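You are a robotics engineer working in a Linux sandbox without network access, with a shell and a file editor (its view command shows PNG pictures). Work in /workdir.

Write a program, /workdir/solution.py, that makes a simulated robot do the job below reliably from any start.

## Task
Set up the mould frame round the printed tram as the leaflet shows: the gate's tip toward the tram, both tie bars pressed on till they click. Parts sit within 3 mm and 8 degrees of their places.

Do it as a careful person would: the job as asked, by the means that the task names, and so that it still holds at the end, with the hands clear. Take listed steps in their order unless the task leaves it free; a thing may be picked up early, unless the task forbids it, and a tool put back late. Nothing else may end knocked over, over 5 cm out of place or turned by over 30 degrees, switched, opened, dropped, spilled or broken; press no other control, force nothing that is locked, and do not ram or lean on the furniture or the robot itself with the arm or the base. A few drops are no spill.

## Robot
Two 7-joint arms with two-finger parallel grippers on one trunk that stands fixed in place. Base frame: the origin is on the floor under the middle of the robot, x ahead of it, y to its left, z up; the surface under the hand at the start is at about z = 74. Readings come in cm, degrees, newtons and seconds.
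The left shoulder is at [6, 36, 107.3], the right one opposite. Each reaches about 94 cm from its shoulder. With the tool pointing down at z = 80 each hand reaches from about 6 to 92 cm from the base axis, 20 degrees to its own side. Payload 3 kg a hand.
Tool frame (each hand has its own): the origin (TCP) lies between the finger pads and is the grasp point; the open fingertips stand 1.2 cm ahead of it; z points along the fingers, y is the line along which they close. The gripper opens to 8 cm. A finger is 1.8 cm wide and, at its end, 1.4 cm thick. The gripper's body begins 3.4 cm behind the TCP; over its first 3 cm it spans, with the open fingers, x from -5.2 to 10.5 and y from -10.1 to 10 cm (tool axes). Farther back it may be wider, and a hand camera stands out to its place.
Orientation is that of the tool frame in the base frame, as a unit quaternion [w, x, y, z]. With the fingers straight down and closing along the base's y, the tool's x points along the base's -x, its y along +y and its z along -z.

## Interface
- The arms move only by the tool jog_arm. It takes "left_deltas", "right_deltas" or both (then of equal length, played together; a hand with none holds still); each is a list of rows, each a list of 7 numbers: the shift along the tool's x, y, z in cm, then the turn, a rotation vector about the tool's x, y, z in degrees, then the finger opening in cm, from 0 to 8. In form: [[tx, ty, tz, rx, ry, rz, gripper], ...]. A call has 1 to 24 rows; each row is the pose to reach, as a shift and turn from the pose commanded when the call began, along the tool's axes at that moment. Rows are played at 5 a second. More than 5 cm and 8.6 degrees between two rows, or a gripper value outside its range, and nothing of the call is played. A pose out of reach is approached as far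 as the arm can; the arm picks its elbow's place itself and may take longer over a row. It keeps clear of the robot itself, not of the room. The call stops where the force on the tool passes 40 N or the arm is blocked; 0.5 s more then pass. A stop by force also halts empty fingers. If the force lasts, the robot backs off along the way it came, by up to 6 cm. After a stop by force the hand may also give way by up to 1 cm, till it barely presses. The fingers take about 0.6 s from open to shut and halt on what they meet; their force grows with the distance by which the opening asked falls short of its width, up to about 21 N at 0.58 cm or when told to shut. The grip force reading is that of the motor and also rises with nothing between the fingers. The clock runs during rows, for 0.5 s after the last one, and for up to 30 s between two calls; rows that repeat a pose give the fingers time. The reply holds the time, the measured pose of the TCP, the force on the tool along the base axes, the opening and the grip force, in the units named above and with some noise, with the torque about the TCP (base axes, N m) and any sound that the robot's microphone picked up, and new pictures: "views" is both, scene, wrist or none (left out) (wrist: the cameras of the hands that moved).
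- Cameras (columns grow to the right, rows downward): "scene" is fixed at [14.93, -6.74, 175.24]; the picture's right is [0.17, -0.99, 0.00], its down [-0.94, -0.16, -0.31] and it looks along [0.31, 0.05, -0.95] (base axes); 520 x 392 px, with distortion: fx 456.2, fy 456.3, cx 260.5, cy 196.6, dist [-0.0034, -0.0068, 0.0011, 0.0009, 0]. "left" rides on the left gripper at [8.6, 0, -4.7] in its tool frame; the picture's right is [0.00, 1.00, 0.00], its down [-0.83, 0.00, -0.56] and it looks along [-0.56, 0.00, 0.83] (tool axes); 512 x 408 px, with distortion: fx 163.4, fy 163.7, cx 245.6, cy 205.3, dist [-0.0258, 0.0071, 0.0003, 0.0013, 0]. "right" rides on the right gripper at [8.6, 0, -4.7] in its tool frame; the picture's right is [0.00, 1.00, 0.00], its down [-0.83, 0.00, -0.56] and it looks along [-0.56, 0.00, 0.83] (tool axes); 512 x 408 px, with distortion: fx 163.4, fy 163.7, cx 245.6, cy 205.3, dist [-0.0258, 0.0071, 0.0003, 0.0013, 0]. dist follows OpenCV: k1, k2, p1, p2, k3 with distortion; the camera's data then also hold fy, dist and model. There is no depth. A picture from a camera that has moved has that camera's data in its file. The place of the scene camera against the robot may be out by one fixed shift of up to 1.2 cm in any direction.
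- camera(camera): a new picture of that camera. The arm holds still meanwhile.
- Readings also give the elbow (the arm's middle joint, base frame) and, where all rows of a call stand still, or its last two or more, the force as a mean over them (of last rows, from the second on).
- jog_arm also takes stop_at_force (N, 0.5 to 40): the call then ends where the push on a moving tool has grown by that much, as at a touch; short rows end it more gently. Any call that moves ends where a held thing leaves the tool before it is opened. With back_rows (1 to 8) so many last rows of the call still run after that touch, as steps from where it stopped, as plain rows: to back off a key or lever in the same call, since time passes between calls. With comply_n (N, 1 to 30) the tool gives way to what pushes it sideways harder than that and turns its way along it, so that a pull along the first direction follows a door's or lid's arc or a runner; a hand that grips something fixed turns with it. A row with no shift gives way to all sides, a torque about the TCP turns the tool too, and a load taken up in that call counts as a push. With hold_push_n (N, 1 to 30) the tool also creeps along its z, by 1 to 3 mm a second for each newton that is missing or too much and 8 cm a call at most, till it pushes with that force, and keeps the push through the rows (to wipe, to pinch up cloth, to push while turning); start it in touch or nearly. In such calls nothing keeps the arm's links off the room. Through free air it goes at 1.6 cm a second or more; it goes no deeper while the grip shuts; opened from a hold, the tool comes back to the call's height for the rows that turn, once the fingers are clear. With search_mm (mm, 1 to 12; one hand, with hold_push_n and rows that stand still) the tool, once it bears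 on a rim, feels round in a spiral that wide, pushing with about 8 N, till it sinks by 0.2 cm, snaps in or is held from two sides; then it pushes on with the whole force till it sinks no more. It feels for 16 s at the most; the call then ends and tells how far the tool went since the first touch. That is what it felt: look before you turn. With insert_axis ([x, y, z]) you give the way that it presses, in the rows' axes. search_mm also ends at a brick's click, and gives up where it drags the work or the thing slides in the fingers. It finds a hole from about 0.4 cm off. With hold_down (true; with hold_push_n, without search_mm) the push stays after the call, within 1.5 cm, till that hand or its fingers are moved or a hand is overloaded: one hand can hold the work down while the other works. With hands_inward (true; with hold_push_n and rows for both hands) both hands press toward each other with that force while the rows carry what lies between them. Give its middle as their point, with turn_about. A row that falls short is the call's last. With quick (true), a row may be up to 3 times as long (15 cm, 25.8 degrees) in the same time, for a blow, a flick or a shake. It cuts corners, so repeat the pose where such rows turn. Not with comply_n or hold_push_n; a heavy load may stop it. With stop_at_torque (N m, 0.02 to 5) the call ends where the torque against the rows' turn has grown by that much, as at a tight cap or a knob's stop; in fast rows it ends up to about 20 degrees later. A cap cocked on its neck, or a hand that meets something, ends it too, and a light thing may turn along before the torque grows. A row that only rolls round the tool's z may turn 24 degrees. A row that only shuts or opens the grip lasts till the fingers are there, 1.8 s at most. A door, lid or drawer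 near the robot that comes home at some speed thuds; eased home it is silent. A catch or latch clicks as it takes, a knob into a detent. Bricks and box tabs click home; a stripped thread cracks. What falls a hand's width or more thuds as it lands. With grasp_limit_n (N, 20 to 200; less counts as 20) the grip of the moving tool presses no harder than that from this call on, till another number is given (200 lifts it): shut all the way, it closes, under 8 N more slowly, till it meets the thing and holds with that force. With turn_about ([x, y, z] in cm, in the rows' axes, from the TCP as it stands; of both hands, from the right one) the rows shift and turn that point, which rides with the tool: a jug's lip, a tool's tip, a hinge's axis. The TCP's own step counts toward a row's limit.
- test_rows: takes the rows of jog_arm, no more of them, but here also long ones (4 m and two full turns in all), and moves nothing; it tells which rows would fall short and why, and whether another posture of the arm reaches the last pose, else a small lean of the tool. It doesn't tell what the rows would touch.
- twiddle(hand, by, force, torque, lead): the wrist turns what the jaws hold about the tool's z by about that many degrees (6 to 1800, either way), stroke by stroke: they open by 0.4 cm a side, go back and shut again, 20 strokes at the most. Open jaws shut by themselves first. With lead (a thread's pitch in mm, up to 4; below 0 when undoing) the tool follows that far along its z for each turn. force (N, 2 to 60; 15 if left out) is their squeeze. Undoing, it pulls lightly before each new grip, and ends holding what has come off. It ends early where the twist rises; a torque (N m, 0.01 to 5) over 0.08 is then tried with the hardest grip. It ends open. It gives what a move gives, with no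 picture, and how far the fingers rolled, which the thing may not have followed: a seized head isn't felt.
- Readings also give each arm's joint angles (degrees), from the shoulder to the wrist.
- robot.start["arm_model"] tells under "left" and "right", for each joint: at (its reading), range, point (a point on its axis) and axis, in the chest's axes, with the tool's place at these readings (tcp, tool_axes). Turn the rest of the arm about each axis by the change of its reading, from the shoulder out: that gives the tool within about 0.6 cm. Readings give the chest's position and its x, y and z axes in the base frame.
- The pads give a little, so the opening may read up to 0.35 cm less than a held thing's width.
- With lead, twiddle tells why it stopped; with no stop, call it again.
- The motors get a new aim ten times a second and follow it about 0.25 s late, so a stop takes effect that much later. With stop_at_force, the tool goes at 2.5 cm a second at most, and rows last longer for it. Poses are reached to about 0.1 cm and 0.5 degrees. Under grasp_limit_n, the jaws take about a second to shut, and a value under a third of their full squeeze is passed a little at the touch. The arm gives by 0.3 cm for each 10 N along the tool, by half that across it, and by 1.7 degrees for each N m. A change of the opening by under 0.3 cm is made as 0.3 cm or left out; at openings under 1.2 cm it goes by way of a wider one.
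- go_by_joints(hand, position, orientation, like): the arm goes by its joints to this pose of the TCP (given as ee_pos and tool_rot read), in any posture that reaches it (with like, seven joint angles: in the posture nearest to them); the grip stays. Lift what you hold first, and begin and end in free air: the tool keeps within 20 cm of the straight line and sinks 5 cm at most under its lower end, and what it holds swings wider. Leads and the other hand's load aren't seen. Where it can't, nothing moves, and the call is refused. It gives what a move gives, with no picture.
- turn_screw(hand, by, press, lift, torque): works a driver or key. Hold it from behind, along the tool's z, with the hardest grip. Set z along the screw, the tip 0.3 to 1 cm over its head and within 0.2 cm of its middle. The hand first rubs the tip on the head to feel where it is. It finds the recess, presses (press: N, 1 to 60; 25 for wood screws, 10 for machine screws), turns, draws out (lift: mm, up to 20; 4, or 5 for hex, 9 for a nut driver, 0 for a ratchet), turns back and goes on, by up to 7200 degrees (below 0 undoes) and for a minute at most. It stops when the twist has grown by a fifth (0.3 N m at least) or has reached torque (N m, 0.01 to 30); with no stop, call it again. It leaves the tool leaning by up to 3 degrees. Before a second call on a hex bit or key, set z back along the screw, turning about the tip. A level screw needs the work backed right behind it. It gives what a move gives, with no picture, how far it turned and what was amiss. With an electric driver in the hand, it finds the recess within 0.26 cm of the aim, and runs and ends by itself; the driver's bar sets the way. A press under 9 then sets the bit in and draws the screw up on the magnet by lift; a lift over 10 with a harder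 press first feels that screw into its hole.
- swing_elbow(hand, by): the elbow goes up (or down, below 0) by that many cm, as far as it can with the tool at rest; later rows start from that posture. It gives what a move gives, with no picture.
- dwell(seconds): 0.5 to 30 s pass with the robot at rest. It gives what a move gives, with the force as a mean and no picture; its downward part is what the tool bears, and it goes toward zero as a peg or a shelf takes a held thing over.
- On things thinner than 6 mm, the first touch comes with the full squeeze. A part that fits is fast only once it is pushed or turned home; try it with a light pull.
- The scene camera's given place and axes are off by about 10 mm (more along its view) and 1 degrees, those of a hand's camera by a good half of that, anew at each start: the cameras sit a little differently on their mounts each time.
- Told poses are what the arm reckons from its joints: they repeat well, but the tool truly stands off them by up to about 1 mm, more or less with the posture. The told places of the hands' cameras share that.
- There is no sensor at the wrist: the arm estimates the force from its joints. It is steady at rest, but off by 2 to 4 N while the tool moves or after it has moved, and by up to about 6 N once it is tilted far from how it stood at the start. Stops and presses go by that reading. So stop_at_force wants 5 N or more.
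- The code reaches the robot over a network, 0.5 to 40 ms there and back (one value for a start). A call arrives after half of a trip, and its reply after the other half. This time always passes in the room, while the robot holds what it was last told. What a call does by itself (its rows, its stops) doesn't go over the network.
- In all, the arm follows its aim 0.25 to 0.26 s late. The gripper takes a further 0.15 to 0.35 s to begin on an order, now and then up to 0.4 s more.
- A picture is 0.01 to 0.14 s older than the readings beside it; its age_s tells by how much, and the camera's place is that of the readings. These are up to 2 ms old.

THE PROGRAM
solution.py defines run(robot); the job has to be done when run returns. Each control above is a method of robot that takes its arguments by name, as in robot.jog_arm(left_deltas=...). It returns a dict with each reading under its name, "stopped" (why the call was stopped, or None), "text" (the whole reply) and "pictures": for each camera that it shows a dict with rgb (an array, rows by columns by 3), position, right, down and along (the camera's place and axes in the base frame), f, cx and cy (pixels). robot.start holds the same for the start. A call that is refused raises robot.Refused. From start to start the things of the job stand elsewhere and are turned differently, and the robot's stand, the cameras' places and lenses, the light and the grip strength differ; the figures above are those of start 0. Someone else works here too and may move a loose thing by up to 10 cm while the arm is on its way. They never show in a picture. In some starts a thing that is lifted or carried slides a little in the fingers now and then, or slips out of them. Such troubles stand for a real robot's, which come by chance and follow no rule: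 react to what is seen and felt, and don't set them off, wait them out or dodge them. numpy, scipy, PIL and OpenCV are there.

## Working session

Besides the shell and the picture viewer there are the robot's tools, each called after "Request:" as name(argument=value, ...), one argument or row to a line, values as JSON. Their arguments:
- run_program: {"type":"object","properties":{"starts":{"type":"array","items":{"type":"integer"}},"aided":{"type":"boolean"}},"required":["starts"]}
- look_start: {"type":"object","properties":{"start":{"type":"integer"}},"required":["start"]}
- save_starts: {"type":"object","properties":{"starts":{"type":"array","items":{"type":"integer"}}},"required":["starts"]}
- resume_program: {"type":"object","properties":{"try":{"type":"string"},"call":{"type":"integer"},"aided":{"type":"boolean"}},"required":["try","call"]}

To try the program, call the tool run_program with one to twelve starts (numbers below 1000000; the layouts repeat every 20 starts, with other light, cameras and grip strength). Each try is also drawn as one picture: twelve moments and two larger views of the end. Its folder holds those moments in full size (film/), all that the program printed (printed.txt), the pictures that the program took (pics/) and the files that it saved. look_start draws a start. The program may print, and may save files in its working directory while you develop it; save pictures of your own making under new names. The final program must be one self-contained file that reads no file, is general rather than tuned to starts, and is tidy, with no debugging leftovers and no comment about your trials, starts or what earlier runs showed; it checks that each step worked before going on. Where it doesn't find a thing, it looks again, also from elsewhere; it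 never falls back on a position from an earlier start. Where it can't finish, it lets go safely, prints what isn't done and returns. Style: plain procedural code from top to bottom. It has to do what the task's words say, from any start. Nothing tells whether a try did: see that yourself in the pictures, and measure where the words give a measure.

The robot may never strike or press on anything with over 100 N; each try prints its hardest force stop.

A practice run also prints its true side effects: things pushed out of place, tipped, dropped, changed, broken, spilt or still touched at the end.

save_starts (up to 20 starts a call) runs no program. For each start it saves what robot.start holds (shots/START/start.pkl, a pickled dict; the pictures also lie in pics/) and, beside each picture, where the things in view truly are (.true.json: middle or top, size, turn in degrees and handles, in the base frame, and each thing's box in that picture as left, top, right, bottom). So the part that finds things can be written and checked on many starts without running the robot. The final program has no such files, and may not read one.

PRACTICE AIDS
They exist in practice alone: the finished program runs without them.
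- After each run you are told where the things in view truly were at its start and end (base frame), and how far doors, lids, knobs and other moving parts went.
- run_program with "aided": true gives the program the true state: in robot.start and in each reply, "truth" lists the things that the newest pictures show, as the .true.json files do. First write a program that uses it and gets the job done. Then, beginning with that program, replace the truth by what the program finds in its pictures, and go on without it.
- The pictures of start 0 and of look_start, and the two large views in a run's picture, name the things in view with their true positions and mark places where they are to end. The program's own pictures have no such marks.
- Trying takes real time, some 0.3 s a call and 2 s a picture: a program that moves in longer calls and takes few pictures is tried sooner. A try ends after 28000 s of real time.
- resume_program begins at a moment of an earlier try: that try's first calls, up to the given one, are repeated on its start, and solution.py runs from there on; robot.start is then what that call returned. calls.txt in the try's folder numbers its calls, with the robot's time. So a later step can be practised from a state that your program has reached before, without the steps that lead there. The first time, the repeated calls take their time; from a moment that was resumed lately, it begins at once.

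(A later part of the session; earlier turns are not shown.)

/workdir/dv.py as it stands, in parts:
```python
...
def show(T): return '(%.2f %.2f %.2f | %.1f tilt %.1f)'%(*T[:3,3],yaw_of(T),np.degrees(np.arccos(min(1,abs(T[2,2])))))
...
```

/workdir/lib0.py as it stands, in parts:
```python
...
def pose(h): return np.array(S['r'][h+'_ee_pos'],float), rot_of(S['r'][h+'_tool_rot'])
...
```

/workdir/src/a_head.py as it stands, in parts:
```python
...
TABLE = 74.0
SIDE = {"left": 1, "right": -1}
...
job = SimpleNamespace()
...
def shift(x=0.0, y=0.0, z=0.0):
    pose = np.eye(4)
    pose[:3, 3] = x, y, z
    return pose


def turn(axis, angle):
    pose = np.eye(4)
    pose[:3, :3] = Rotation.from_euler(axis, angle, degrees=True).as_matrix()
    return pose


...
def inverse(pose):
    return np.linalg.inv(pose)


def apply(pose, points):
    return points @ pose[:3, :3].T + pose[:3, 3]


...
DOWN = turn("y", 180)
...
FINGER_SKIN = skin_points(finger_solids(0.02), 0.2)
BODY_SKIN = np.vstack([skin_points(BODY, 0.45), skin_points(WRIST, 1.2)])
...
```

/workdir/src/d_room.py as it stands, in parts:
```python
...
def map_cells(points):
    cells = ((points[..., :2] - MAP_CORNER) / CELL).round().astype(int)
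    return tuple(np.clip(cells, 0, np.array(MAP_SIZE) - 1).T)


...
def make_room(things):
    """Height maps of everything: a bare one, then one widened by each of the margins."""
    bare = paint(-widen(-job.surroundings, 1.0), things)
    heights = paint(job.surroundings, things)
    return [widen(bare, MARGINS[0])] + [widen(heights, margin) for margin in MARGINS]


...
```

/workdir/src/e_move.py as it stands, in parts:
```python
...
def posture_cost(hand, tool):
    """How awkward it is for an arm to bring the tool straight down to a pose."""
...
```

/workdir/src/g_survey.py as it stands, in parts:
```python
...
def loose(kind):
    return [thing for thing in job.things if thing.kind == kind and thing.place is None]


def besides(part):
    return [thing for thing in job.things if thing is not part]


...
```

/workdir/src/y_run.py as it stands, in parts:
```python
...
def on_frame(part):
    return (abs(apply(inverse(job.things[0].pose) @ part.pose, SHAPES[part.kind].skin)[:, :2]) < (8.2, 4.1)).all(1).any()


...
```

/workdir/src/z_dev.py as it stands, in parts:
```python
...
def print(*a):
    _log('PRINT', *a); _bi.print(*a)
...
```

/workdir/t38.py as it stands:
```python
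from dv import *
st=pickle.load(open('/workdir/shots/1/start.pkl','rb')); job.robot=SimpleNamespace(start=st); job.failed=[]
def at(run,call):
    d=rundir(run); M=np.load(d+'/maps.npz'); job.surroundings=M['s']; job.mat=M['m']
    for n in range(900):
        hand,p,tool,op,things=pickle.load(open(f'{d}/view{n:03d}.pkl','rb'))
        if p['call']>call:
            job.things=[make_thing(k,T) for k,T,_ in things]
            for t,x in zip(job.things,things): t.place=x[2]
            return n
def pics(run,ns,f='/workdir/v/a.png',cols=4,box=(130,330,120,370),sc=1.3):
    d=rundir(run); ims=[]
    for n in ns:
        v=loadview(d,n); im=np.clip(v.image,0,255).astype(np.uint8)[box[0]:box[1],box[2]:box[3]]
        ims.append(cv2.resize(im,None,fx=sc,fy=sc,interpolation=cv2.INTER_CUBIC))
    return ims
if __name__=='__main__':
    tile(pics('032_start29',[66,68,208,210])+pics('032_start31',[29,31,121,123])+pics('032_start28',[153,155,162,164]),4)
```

View /workdir/v/a.png

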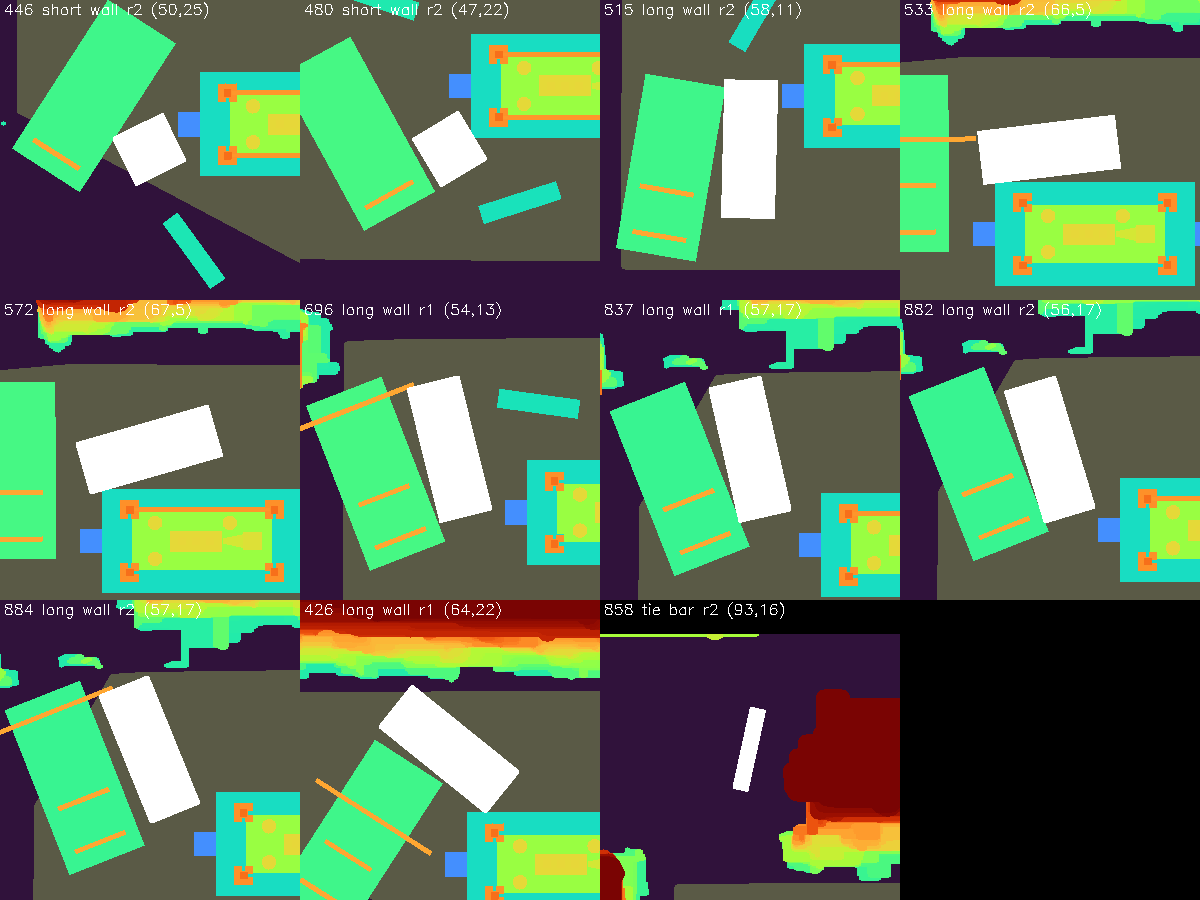

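```bash
cd /workdir && cat > t47.py <<'E'
from mc import *
at('032_start29',226); part=[t for t in loose('cone') if on_frame(t)][0]; room=make_room(besides(part))
print(show(inverse(job.things[0].pose)@part.pose))
for lean in (20,30,40,50):
  for off in (0.4,0.7,0.9):
    for h in (1.55,1.75,1.95):
        T=shift(*part.pose[:3,3])@turn('z',180)@shift(off,0,h)@turn('y',lean)@DOWN
        F=apply(T,FINGER_SKIN+np.sign(FINGER_SKIN)*[0,1.1,0]); B=apply(T,BODY_SKIN)
        m=lambda P:(P[:,2]-TABLE-room[0][map_cells(P)])
        print(lean,off,h,'fing %.2f body %.2f'%(m(F).min(),m(B).min()),BODY_SKIN[m(B).argmin()],[round(posture_cost(x,T),1) for x in SIDE])
E
python t47.py
```

```text
(2.30 -3.68 1.20 | 50.9 tilt 0.0)
20 0.4 1.55 fing -0.90 body -0.50 [ 2.1  -9.77 -3.4 ] [np.float64(0.2), np.float64(0.3)]
20 0.4 1.75 fing -0.70 body -0.30 [ 2.1  -9.77 -3.4 ] [np.float64(0.2), np.float64(0.3)]
20 0.4 1.95 fing -0.50 body -0.10 [ 2.1  -9.77 -3.4 ] [np.float64(0.2), np.float64(0.3)]
20 0.7 1.55 fing 0.13 body -0.50 [ 2.1  -9.77 -3.4 ] [np.float64(0.2), np.float64(0.3)]
20 0.7 1.75 fing 0.33 body -0.30 [ 2.1  -9.77 -3.4 ] [np.float64(0.2), np.float64(0.3)]
20 0.7 1.95 fing 0.53 body -0.10 [ 2.1  -9.77 -3.4 ] [np.float64(0.2), np.float64(0.3)]
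20 0.9 1.55 fing 0.13 body 0.06 [ 1.65  4.12 -3.4 ] [np.float64(0.2), np.float64(0.3)]
20 0.9 1.75 fing 0.33 body 0.26 [ 1.65  4.12 -3.4 ] [np.float64(0.2), np.float64(0.3)]
20 0.9 1.95 fing 0.53 body 0.46 [ 1.65  4.12 -3.4 ] [np.float64(0.2), np.float64(0.3)]
30 0.4 1.55 fing -0.67 body 0.30 [ 2.1   4.12 -3.4 ] [np.float64(1.0), np.float64(0.4)]
30 0.4 1.75 fing -0.47 body 0.50 [ 2.1   4.12 -3.4 ] [np.float64(1.0), np.float64(0.4)]
30 0.4 1.95 fing -0.27 body 0.70 [ 2.1   4.12 -3.4 ] [np.float64(1.0), np.float64(0.4)]
30 0.7 1.55 fing 0.07 body 3.40 [ -2.1 -10.2  -3.4] [np.float64(1.0), np.float64(0.4)]
30 0.7 1.75 fing 0.27 body 3.60 [ -2.1 -10.2  -3.4] [np.float64(1.0), np.float64(0.4)]
30 0.7 1.95 fing 0.47 body 3.80 [ -2.1 -10.2  -3.4] [np.float64(1.0), np.float64(0.4)]
30 0.9 1.55 fing 0.07 body 3.40 [ -2.1 -10.2  -3.4] [np.float64(1.0), np.float64(0.4)]
30 0.9 1.75 fing 0.27 body 3.60 [ -2.1 -10.2  -3.4] [np.float64(1.0), np.float64(0.4)]
30 0.9 1.95 fing 0.47 body 3.80 [ -2.1 -10.2  -3.4] [np.float64(1.0), np.float64(0.4)]
40 0.4 1.55 fing -0.61 body 2.76 [ -2.1 -10.2  -3.4] [np.float64(1.8), np.float64(1.1)]
40 0.4 1.75 fing -0.41 body 2.96 [ -2.1 -10.2  -3.4] [np.float64(1.7), np.float64(1.1)]
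40 0.4 1.95 fing -0.21 body 3.16 [ -2.1 -10.2  -3.4] [np.float64(1.7), np.float64(1.0)]
40 0.7 1.55 fing 0.07 body 2.76 [ -2.1 -10.2  -3.4] [np.float64(1.8), np.float64(1.1)]
40 0.7 1.75 fing 0.27 body 2.96 [ -2.1 -10.2  -3.4] [np.float64(1.7), np.float64(1.1)]
40 0.7 1.95 fing 0.47 body 3.16 [ -2.1 -10.2  -3.4] [np.float64(1.7), np.float64(1.1)]
40 0.9 1.55 fing 0.07 body 2.76 [ -2.1 -10.2  -3.4] [np.float64(1.8), np.float64(1.1)]
40 0.9 1.75 fing 0.27 body 2.96 [ -2.1 -10.2  -3.4] [np.float64(1.7), np.float64(1.1)]
40 0.9 1.95 fing 0.47 body 3.16 [ -2.1 -10.2  -3.4] [np.float64(1.7), np.float64(1.1)]
50 0.4 1.55 fing -0.51 body 1.60 [-5.2 -1.7 -4.4] [inf, np.float64(1.4)]
50 0.4 1.75 fing -0.31 body 1.80 [-5.2 -1.7 -4.4] [inf, np.float64(1.4)]
50 0.4 1.95 fing -0.11 body 2.00 [-5.2 -1.7 -4.4] [inf, np.float64(1.4)]
50 0.7 1.55 fing -0.16 body 1.60 [-5.2 -1.7 -4.4] [inf, np.float64(1.4)]
50 0.7 1.75 fing 0.04 body 1.80 [-5.2 -1.7 -4.4] [inf, np.float64(1.4)]
50 0.7 1.95 fing 0.24 body 2.00 [-5.2 -1.7 -4.4] [inf, np.float64(1.4)]
50 0.9 1.55 fing 0.10 body 1.60 [-5.2 -1.7 -4.4] [inf, np.float64(1.4)]
50 0.9 1.75 fing 0.30 body 1.80 [-5.2 -1.7 -4.4] [inf, np.float64(1.4)]
50 0.9 1.95 fing 0.50 body 2.00 [-5.2 -1.7 -4.4] [inf, np.float64(1.4)]
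```

```bash
cd /workdir && wc -l src/*.py && cat mk.sh && cat src/a_head.py src/d_room.py
```

```text
   225 src/a_head.py
   156 src/b_see.py
   163 src/c_find.py
   215 src/c_lying.py
   109 src/d_room.py
   186 src/e_move.py
   184 src/g_survey.py
   363 src/h_plan.py
   228 src/k_pick.py
    83 src/y_run.py
   107 src/z_dev.py
  2019 total
#!/bin/sh
# mk.sh dev | final
cd /workdir
if [ "$1" = final ]; then cat src/[a-y]_*.py > solution.py; else cat src/[a-z]_*.py > solution.py; fi
python -c "import ast;ast.parse(open('solution.py').read())" && wc -l solution.py
"""Sets up the mould frame round the printed tram, in the leaflet's order.

Lengths are in cm and angles in degrees. A pose is a 4 x 4 matrix in the robot's base frame.
The frame's own axes are u (toward the red arrow), v (across) and z (up from the table).
"""
import functools
import itertools
from types import SimpleNamespace

import cv2
import numpy as np
from scipy import ndimage
from scipy.spatial import ConvexHull, KDTree
from scipy.spatial.transform import Rotation

TABLE = 74.0
SIDE = {"left": 1, "right": -1}
SMALL_PARTS = ("bed", "tram", "gate", "cone", "tie bar")

job = SimpleNamespace()


class Setback(Exception):
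    """A step did not work."""


def check(condition, complaint):
    if not condition:
        raise Setback(complaint)


# ---------------------------------------------------------------- poses

def shift(x=0.0, y=0.0, z=0.0):
    pose = np.eye(4)
    pose[:3, 3] = x, y, z
    return pose


def turn(axis, angle):
    pose = np.eye(4)
    pose[:3, :3] = Rotation.from_euler(axis, angle, degrees=True).as_matrix()
    return pose


def from_row(row):
    """The pose of a shift and a rotation vector."""
    pose = shift(*row[:3])
    pose[:3, :3] = Rotation.from_rotvec(np.array(row[3:6], float), degrees=True).as_matrix()
    return pose


def to_row(pose):
    return np.r_[pose[:3, 3], Rotation.from_matrix(pose[:3, :3]).as_rotvec(degrees=True)]


def inverse(pose):
    return np.linalg.inv(pose)


def apply(pose, points):
    return points @ pose[:3, :3].T + pose[:3, 3]


def unit(vectors):
    return vectors / np.linalg.norm(vectors, axis=-1, keepdims=True)


def gap(a, b):
    """The distance and the angle between two poses."""
    row = to_row(inverse(a) @ b)
    return np.linalg.norm(row[:3]), np.linalg.norm(row[3:])


def apart(a, b):
    """The level distance between two poses."""
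    return np.hypot(*(a[:2, 3] - b[:2, 3]))


def bearing(vector):
    return np.degrees(np.arctan2(vector[1], vector[0]))


def upright(pose):
    return shift(*pose[:3, 3]) @ turn("z", bearing(pose[:3, 0]))


DOWN = turn("y", 180)


# ---------------------------------------------------------------- shapes

def rect(x0, x1, y0, y1, z):
    return np.array([[x, y, z] for x in (x0, x1) for y in (y0, y1)], float)


def box(x0, x1, y0, y1, z0, z1):
    return np.vstack([rect(x0, x1, y0, y1, z0), rect(x0, x1, y0, y1, z1)])


def stack(x, y, *levels):
    """A convex solid of rectangles about (x, y), each given as (half length, half width, z)."""
    return np.vstack([rect(x - a, x + a, y - b, y + b, z) for a, b, z in levels])


def lathe(x, y, *levels):
    """A convex solid of circles about (x, y), each given as (radius, z)."""
    angles = np.radians(np.arange(0, 360, 15))
    return np.array([[x + r * np.cos(a), y + r * np.sin(a), z] for r, z in levels for a in angles])


def face_planes(solid):
    return np.unique(ConvexHull(solid).equations.round(6) + 0.0, axis=0)


def skin_points(solids, spacing):
    """Points spread over the faces of convex solids."""
    points = []
    for solid in solids:
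        for triangle in solid[ConvexHull(solid).simplices]:
            n = int(np.linalg.norm(triangle - np.roll(triangle, 1, 0), axis=1).max() / spacing) + 1
            points.append(np.array([(i, j, n - i - j) for i in range(n + 1) for j in range(n + 1 - i)]) @ triangle / n)
    points = np.vstack(points)
    return np.vstack([*solids, points[np.unique((points / spacing).round(), axis=0, return_index=True)[1]]])


def make_shape(solids, spacing):
    """A union of convex solids, with points along its outer edges and over its faces."""
    planes = [face_planes(solid) for solid in solids]
    edges = []
    for solid in solids:
        hull = ConvexHull(solid)
        for face, corners in enumerate(hull.simplices):
            for k, other in enumerate(hull.neighbors[face]):
                normals = hull.equations[[face, other], :3]
                p, q = solid[np.delete(corners, k)]
                length = np.linalg.norm(q - p)
                if other > face and normals[0] @ normals[1] < 0.999 and length > 0.08:
                    n = max(1, int(length / spacing))
                    edges += [[p + (q - p) * (i + 1) / (n + 1), (q - p) / length, *normals] for i in range(n)]
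    edges = np.array(edges)
    point, a, b = edges[:, 0], edges[:, 2], edges[:, 3]
    cosine = (a * b).sum(1, keepdims=True)
    covered = np.zeros(len(edges), bool)
    for probe in (a + unit(cosine * a - b), b + unit(cosine * b - a), a + b):
        for faces in planes:
            covered |= ((point + 0.01 * probe) @ faces[:, :3].T + faces[:, 3]).max(1) < 0
    corners = np.vstack(solids)
    low, high, skin = corners.min(0), corners.max(0), skin_points(solids, 0.4)
    return SimpleNamespace(solids=solids, planes=planes, edges=edges[~covered], skin=skin, corners=corners,
                           low=low, high=high, middle=(low + high) / 2, radius=np.linalg.norm(high - low) / 2)


PLATE, POST, STUD = 1.19, 6.45, 7.17
BED, POCKET, WALL = 1.65, 1.15, 5.1
SHORT_SLOT, LONG_SLOT = 7.235, 3.135
BED_STUDS = [(-4.70, -1.80), (-4.70, 1.80), (2.77, 1.80)]
TRAM_POCKET, GATE_POCKET = -0.60, 5.01
BLOCK_SLOTS, BLOCK_FLOOR = (-6.9, -2.3, 2.3, 6.9), 0.8


def base_solids():
    lip = POST - 0.15
    post = [np.vstack([box(6.34, 7.02, 2.24, 2.915, PLATE, lip), rect(6.34, 6.87, 2.24, 2.765, POST)]),
            np.vstack([box(6.34, 8.13, 3.353, 4.025, PLATE, lip), rect(6.34, 8.13, 3.5, 4.025, POST)]),
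            np.vstack([box(7.455, 8.13, 2.24, 4.025, PLATE, lip), rect(7.605, 8.13, 2.24, 4.025, POST)]),
            box(6.82, 7.61, 2.715, 3.505, PLATE, POST),
            stack(SHORT_SLOT, LONG_SLOT, (0.34, 0.34, POST), (0.34, 0.34, 7.02), (0.225, 0.225, STUD))]
    arrow = np.array([[u, v, z] for u, v in ((8.42, 0), (9.72, 1.21), (9.72, -1.21)) for z in (1.0, PLATE + 0.02)])
    return [box(-9.97, 9.97, -5.17, 5.17, 0, PLATE), box(-12.17, 12.17, -1.17, 1.17, 0, 0.4), arrow,
            stack(-4.5, 0, (0.69, 0.69, PLATE), (0.69, 0.69, 1.82)),
            stack(3.0, 0, (0.43, 0.43, PLATE), (0.43, 0.43, 1.82))] + [
        solid * [i, j, 1] for solid in post for i in (-1, 1) for j in (-1, 1)]


def bed_solids():
    ends = [(-6.945, -3.235), (2.04, 4.07), (5.945, 6.945)]
    return ([box(x0, x1, -2.127, 2.127, 0, BED) for x0, x1 in ends]
            + [box(-6.235, 6.235, 1.036, 2.856, 0, BED) * [1, side, 1] for side in (-1, 1)]
            + [box(4.0, 6.0, 0.935, 2.127, 0, BED) * [1, side, 1] for side in (-1, 1)]
            + [box(-6.0, 6.0, -2.0, 2.0, 0, POCKET)]
            + [lathe(x, y, (0.35, BED), (0.35, 2.23)) for x, y in BED_STUDS])


def tram_solids():
    body = stack(0, 0, (2.42, 0.9, 0), (2.56, 1.0, 0.22), (2.56, 1.0, 1.87), (2.56, 0.66, 2.11))
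    return [body] + [stack(x, 0, (0.32, 0.32, 2.0), (0.32, 0.32, 2.2)) for x in (-1.4, 0, 1.4)]


def gate_solids():
    tip = np.array([[x, side * y, z] for x, y, heights in ((-0.89, 0.64, (0.57, 1.7)), (-2.84, 0.24, (0.93, 1.37)))
                    for z in heights for side in (-1, 1)])
    return [stack(0, 0, (0.8, 0.8, 0), (0.89, 0.89, 0.4), (0.89, 0.89, 1.9)), tip]


SHAPES = {
    "base": make_shape(base_solids(), 0.25),
    "bed": make_shape(bed_solids(), 0.2),
    "cone": make_shape([lathe(0, 0, (0.68, 0), (0.68, 1.11), (0.455, 1.645))], 0.1),
    "tram": make_shape(tram_solids(), 0.15),
    "gate": make_shape(gate_solids(), 0.12),
    "long wall": make_shape([box(-6.78, 6.78, -0.2, 0.2, 0, WALL)], 0.2),
    "short wall": make_shape([box(-2.68, 2.68, -0.2, 0.2, 0, WALL)], 0.15),
    "tie bar": make_shape([box(-4.025, 4.025, -0.9, 0.9, 0, 1.3)], 0.15),
    "block": make_shape([box(-4.0, 4.0, -8.8, 8.8, 0, 1.8)], 0.25),
}


def finger_solids(opening):
    """The two fingers in the tool frame."""
    y = opening / 2
    pad = box(-0.9, 0.9, y, y + 1.45, -0.7, 1.2)
    shank = np.vstack([rect(-0.9, 0.9, y + 0.6, y + 1.5, -0.7), box(-1.05, 1.05, y + 1.1, y + 2.65, -3.4, -2.4)])
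    return [solid * [1, side, 1] for solid in (pad, shank) for side in (-1, 1)]


BODY = [stack(0, 0, (2.1, 10.2, -3.4), (3.3, 10.2, -8)), box(-5.2, 0, -1.7, 1.7, -7, -4.4),
        box(0, 10.5, -1.6, 1.6, -7, -3.4)]
WRIST = [box(-3.3, 3.3, -10.2, 10.2, -12.6, -8), box(-5.2, 10.5, -1.7, 1.7, -10, -7),
         box(-4.4, 4.4, -9, 9, -19, -12.6), lathe(0, 0, (5.6, -12.6), (6.5, -26))]
FINGER_SKIN = skin_points(finger_solids(0.02), 0.2)
BODY_SKIN = np.vstack([skin_points(BODY, 0.45), skin_points(WRIST, 1.2)])
SHAPES["hand"] = make_shape(finger_solids(6.6) + BODY + WRIST, 5)


# ---------------------------------------------------------------- room for the hand

CELL, MAP_CORNER, MAP_SIZE = 0.1, np.array([15.0, -65.0]), (900, 1300)
MARGINS = (0.1, 0.2, 0.4, 0.8)
SQUEEZE = 6.5  # the cost of going by the bare surroundings, whose map is about 1 cm too wide
CROWDING = (SQUEEZE, 4.0, 1.5, 0.3, 0.0)


def stereo_points(view, neighbours):
    """Points above the table on which a view and its neighbours agree, found by sweeping a level plane."""
    def straighten(source):
        fx, fy, cx, cy, *distortion = source.lens
        matrix = np.array([[fx, 0, cx], [0, fy, cy], [0, 0, 1]])
        grey = cv2.GaussianBlur(source.image.mean(2), (0, 0), 0.8)
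        grey = cv2.undistort(np.where(source.area > 0, grey, -1e4).astype(np.float32), matrix, np.array(distortion))
        return grey, camera_pose(source)[:3, :3] @ np.linalg.inv(matrix), camera_pose(source)[:3, 3]

    def mean(image):
        return cv2.blur(image, (9, 9))

    grey, rays, eye = straighten(view)
    spread = np.sqrt(np.maximum(mean(grey ** 2) - mean(grey) ** 2, 1))
    others = [straighten(source) for source in neighbours]
    drops = 1 / np.linspace(1 / (eye[2] - TABLE + 2), 1 / 11, 110)
    scores = np.ones((len(drops), *grey.shape), np.float32)
    for score, drop in zip(scores, drops):
        for other, other_rays, other_eye in others:
            warp = np.linalg.inv(other_rays) @ (rays - np.outer(eye - other_eye, rays[2]) / drop)
            moved = cv2.warpPerspective(other, warp, grey.shape[::-1], borderValue=-1e4,
                                        flags=cv2.INTER_LINEAR | cv2.WARP_INVERSE_MAP)
            likeness = mean(grey * moved) - mean(grey) * mean(moved)
            variance = (spread ** 2 + mean(moved ** 2) - mean(moved) ** 2) / 2
            np.minimum(score, np.where(mean(moved) > 0, likeness / np.maximum(variance, 1), 0), out=score)
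    level, best = scores.argmax(0), scores.max(0)
    scores[abs(np.arange(len(drops), dtype=np.int16)[:, None, None] - level.astype(np.int16)) < 8] = 0
    sure = (best > 0.8) & (best > scores.max(0) + 0.1) & (spread > 4) & (mean(grey) > 0)
    agreeing = sum(np.roll(sure, step, (0, 1)) & (abs(np.roll(level, step, (0, 1)) - level) < 3)
                   for step in np.ndindex(5, 5))
    rows, columns = np.nonzero(sure & (agreeing > 14))
    directions = np.c_[columns, rows, np.ones(len(rows))] @ rays.T
    points = eye - directions * (drops[level[rows, columns]] / directions[:, 2])[:, None]
    return points[(directions[:, 2] < -0.2) & (points[:, 2] > TABLE + 1.5)]


def map_cells(points):
    cells = ((points[..., :2] - MAP_CORNER) / CELL).round().astype(int)
    return tuple(np.clip(cells, 0, np.array(MAP_SIZE) - 1).T)


def cells_under(thing):
    return map_cells(apply(thing.pose, SHAPES[thing.kind].skin))


def paint(heights, things):
    """Raises a height map to the tops of things."""
    heights = heights.copy()
    solids = [apply(thing.pose, solid) for thing in things for solid in SHAPES[thing.kind].solids]
    layer = np.zeros(MAP_SIZE, np.float32)
    for solid in sorted(solids, key=lambda solid: solid[:, 2].max()):
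        outline = ((solid[:, :2] - MAP_CORNER) / CELL * 16)[:, ::-1].astype(np.int32)
        cv2.fillConvexPoly(layer, cv2.convexHull(outline), float(solid[:, 2].max() - TABLE), cv2.LINE_8, 4)
    return np.maximum(heights, layer)


def widen(heights, margin):
    size = 2 * round(margin / CELL) + 1
    return cv2.dilate(heights, cv2.getStructuringElement(cv2.MORPH_ELLIPSE, (size, size)))


def map_surroundings(points, views, things):
    """The heights of whatever stands about and is none of the known things, and where the mat lies."""
    axes = [corner + 0.5 * (np.arange(size // 5) + 0.4) for corner, size in zip(MAP_CORNER, MAP_SIZE)]
    grid = np.stack(np.meshgrid(*axes, [TABLE], indexing="ij"), -1)[:, :, 0]
    mat = cv2.resize(colour_at("mat", grid, views, things), MAP_SIZE[::-1]) > 0.6
    known = widen(paint(np.zeros(MAP_SIZE, np.float32), things), 2.0) > 0
    _, which, counts = np.unique((points / 1.2).round(), axis=0, return_inverse=True, return_counts=True)
    points = points[(counts[which.ravel()] > 5) & ~(mat | known)[map_cells(points)]]
    heights = np.zeros(MAP_SIZE, np.float32)
    np.maximum.at(heights, map_cells(points), points[:, 2] - TABLE)
    heights = cv2.morphologyEx(heights, cv2.MORPH_CLOSE, np.ones((31, 31), np.uint8))
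    heights = np.maximum(heights, cv2.morphologyEx(heights * (heights > 9), cv2.MORPH_CLOSE, np.ones((1, 131), np.uint8)))
    patches, _ = ndimage.label(cv2.erode(mat.astype(np.uint8), np.ones((11, 11), np.uint8)))
    largest = patches == np.argmax(np.bincount(patches.ravel())[1:]) + 1
    mat = cv2.fillConvexPoly(np.zeros(MAP_SIZE, np.uint8), cv2.convexHull(cv2.findNonZero(largest.astype(np.uint8))), 1)
    return np.maximum(widen(heights, 0.2), widen(heights * (heights > 9), 0.8)), mat > 0


def make_room(things):
    """Height maps of everything: a bare one, then one widened by each of the margins."""
    bare = paint(-widen(-job.surroundings, 1.0), things)
    heights = paint(job.surroundings, things)
    return [widen(bare, MARGINS[0])] + [widen(heights, margin) for margin in MARGINS]


def crowding(room, tool, opening, load=()):
    """The cost of how close the hand and its load come to anything at a pose, or on the way straight down to it."""
    def clear(heights, points):
        return (points[:, 2] - TABLE - heights[map_cells(points)]).min() >= 0.1

    parts, least = [FINGER_SKIN + np.sign(FINGER_SKIN) * [0, opening / 2, 0], BODY_SKIN, *load], np.inf
    if clear(room[0], apply(tool, np.vstack([part[::23] for part in parts]))):
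        points = apply(tool, np.vstack(parts))
        for cost, heights in zip(CROWDING, room):
            if not clear(heights, points):
                break
            least = cost
    return least
```

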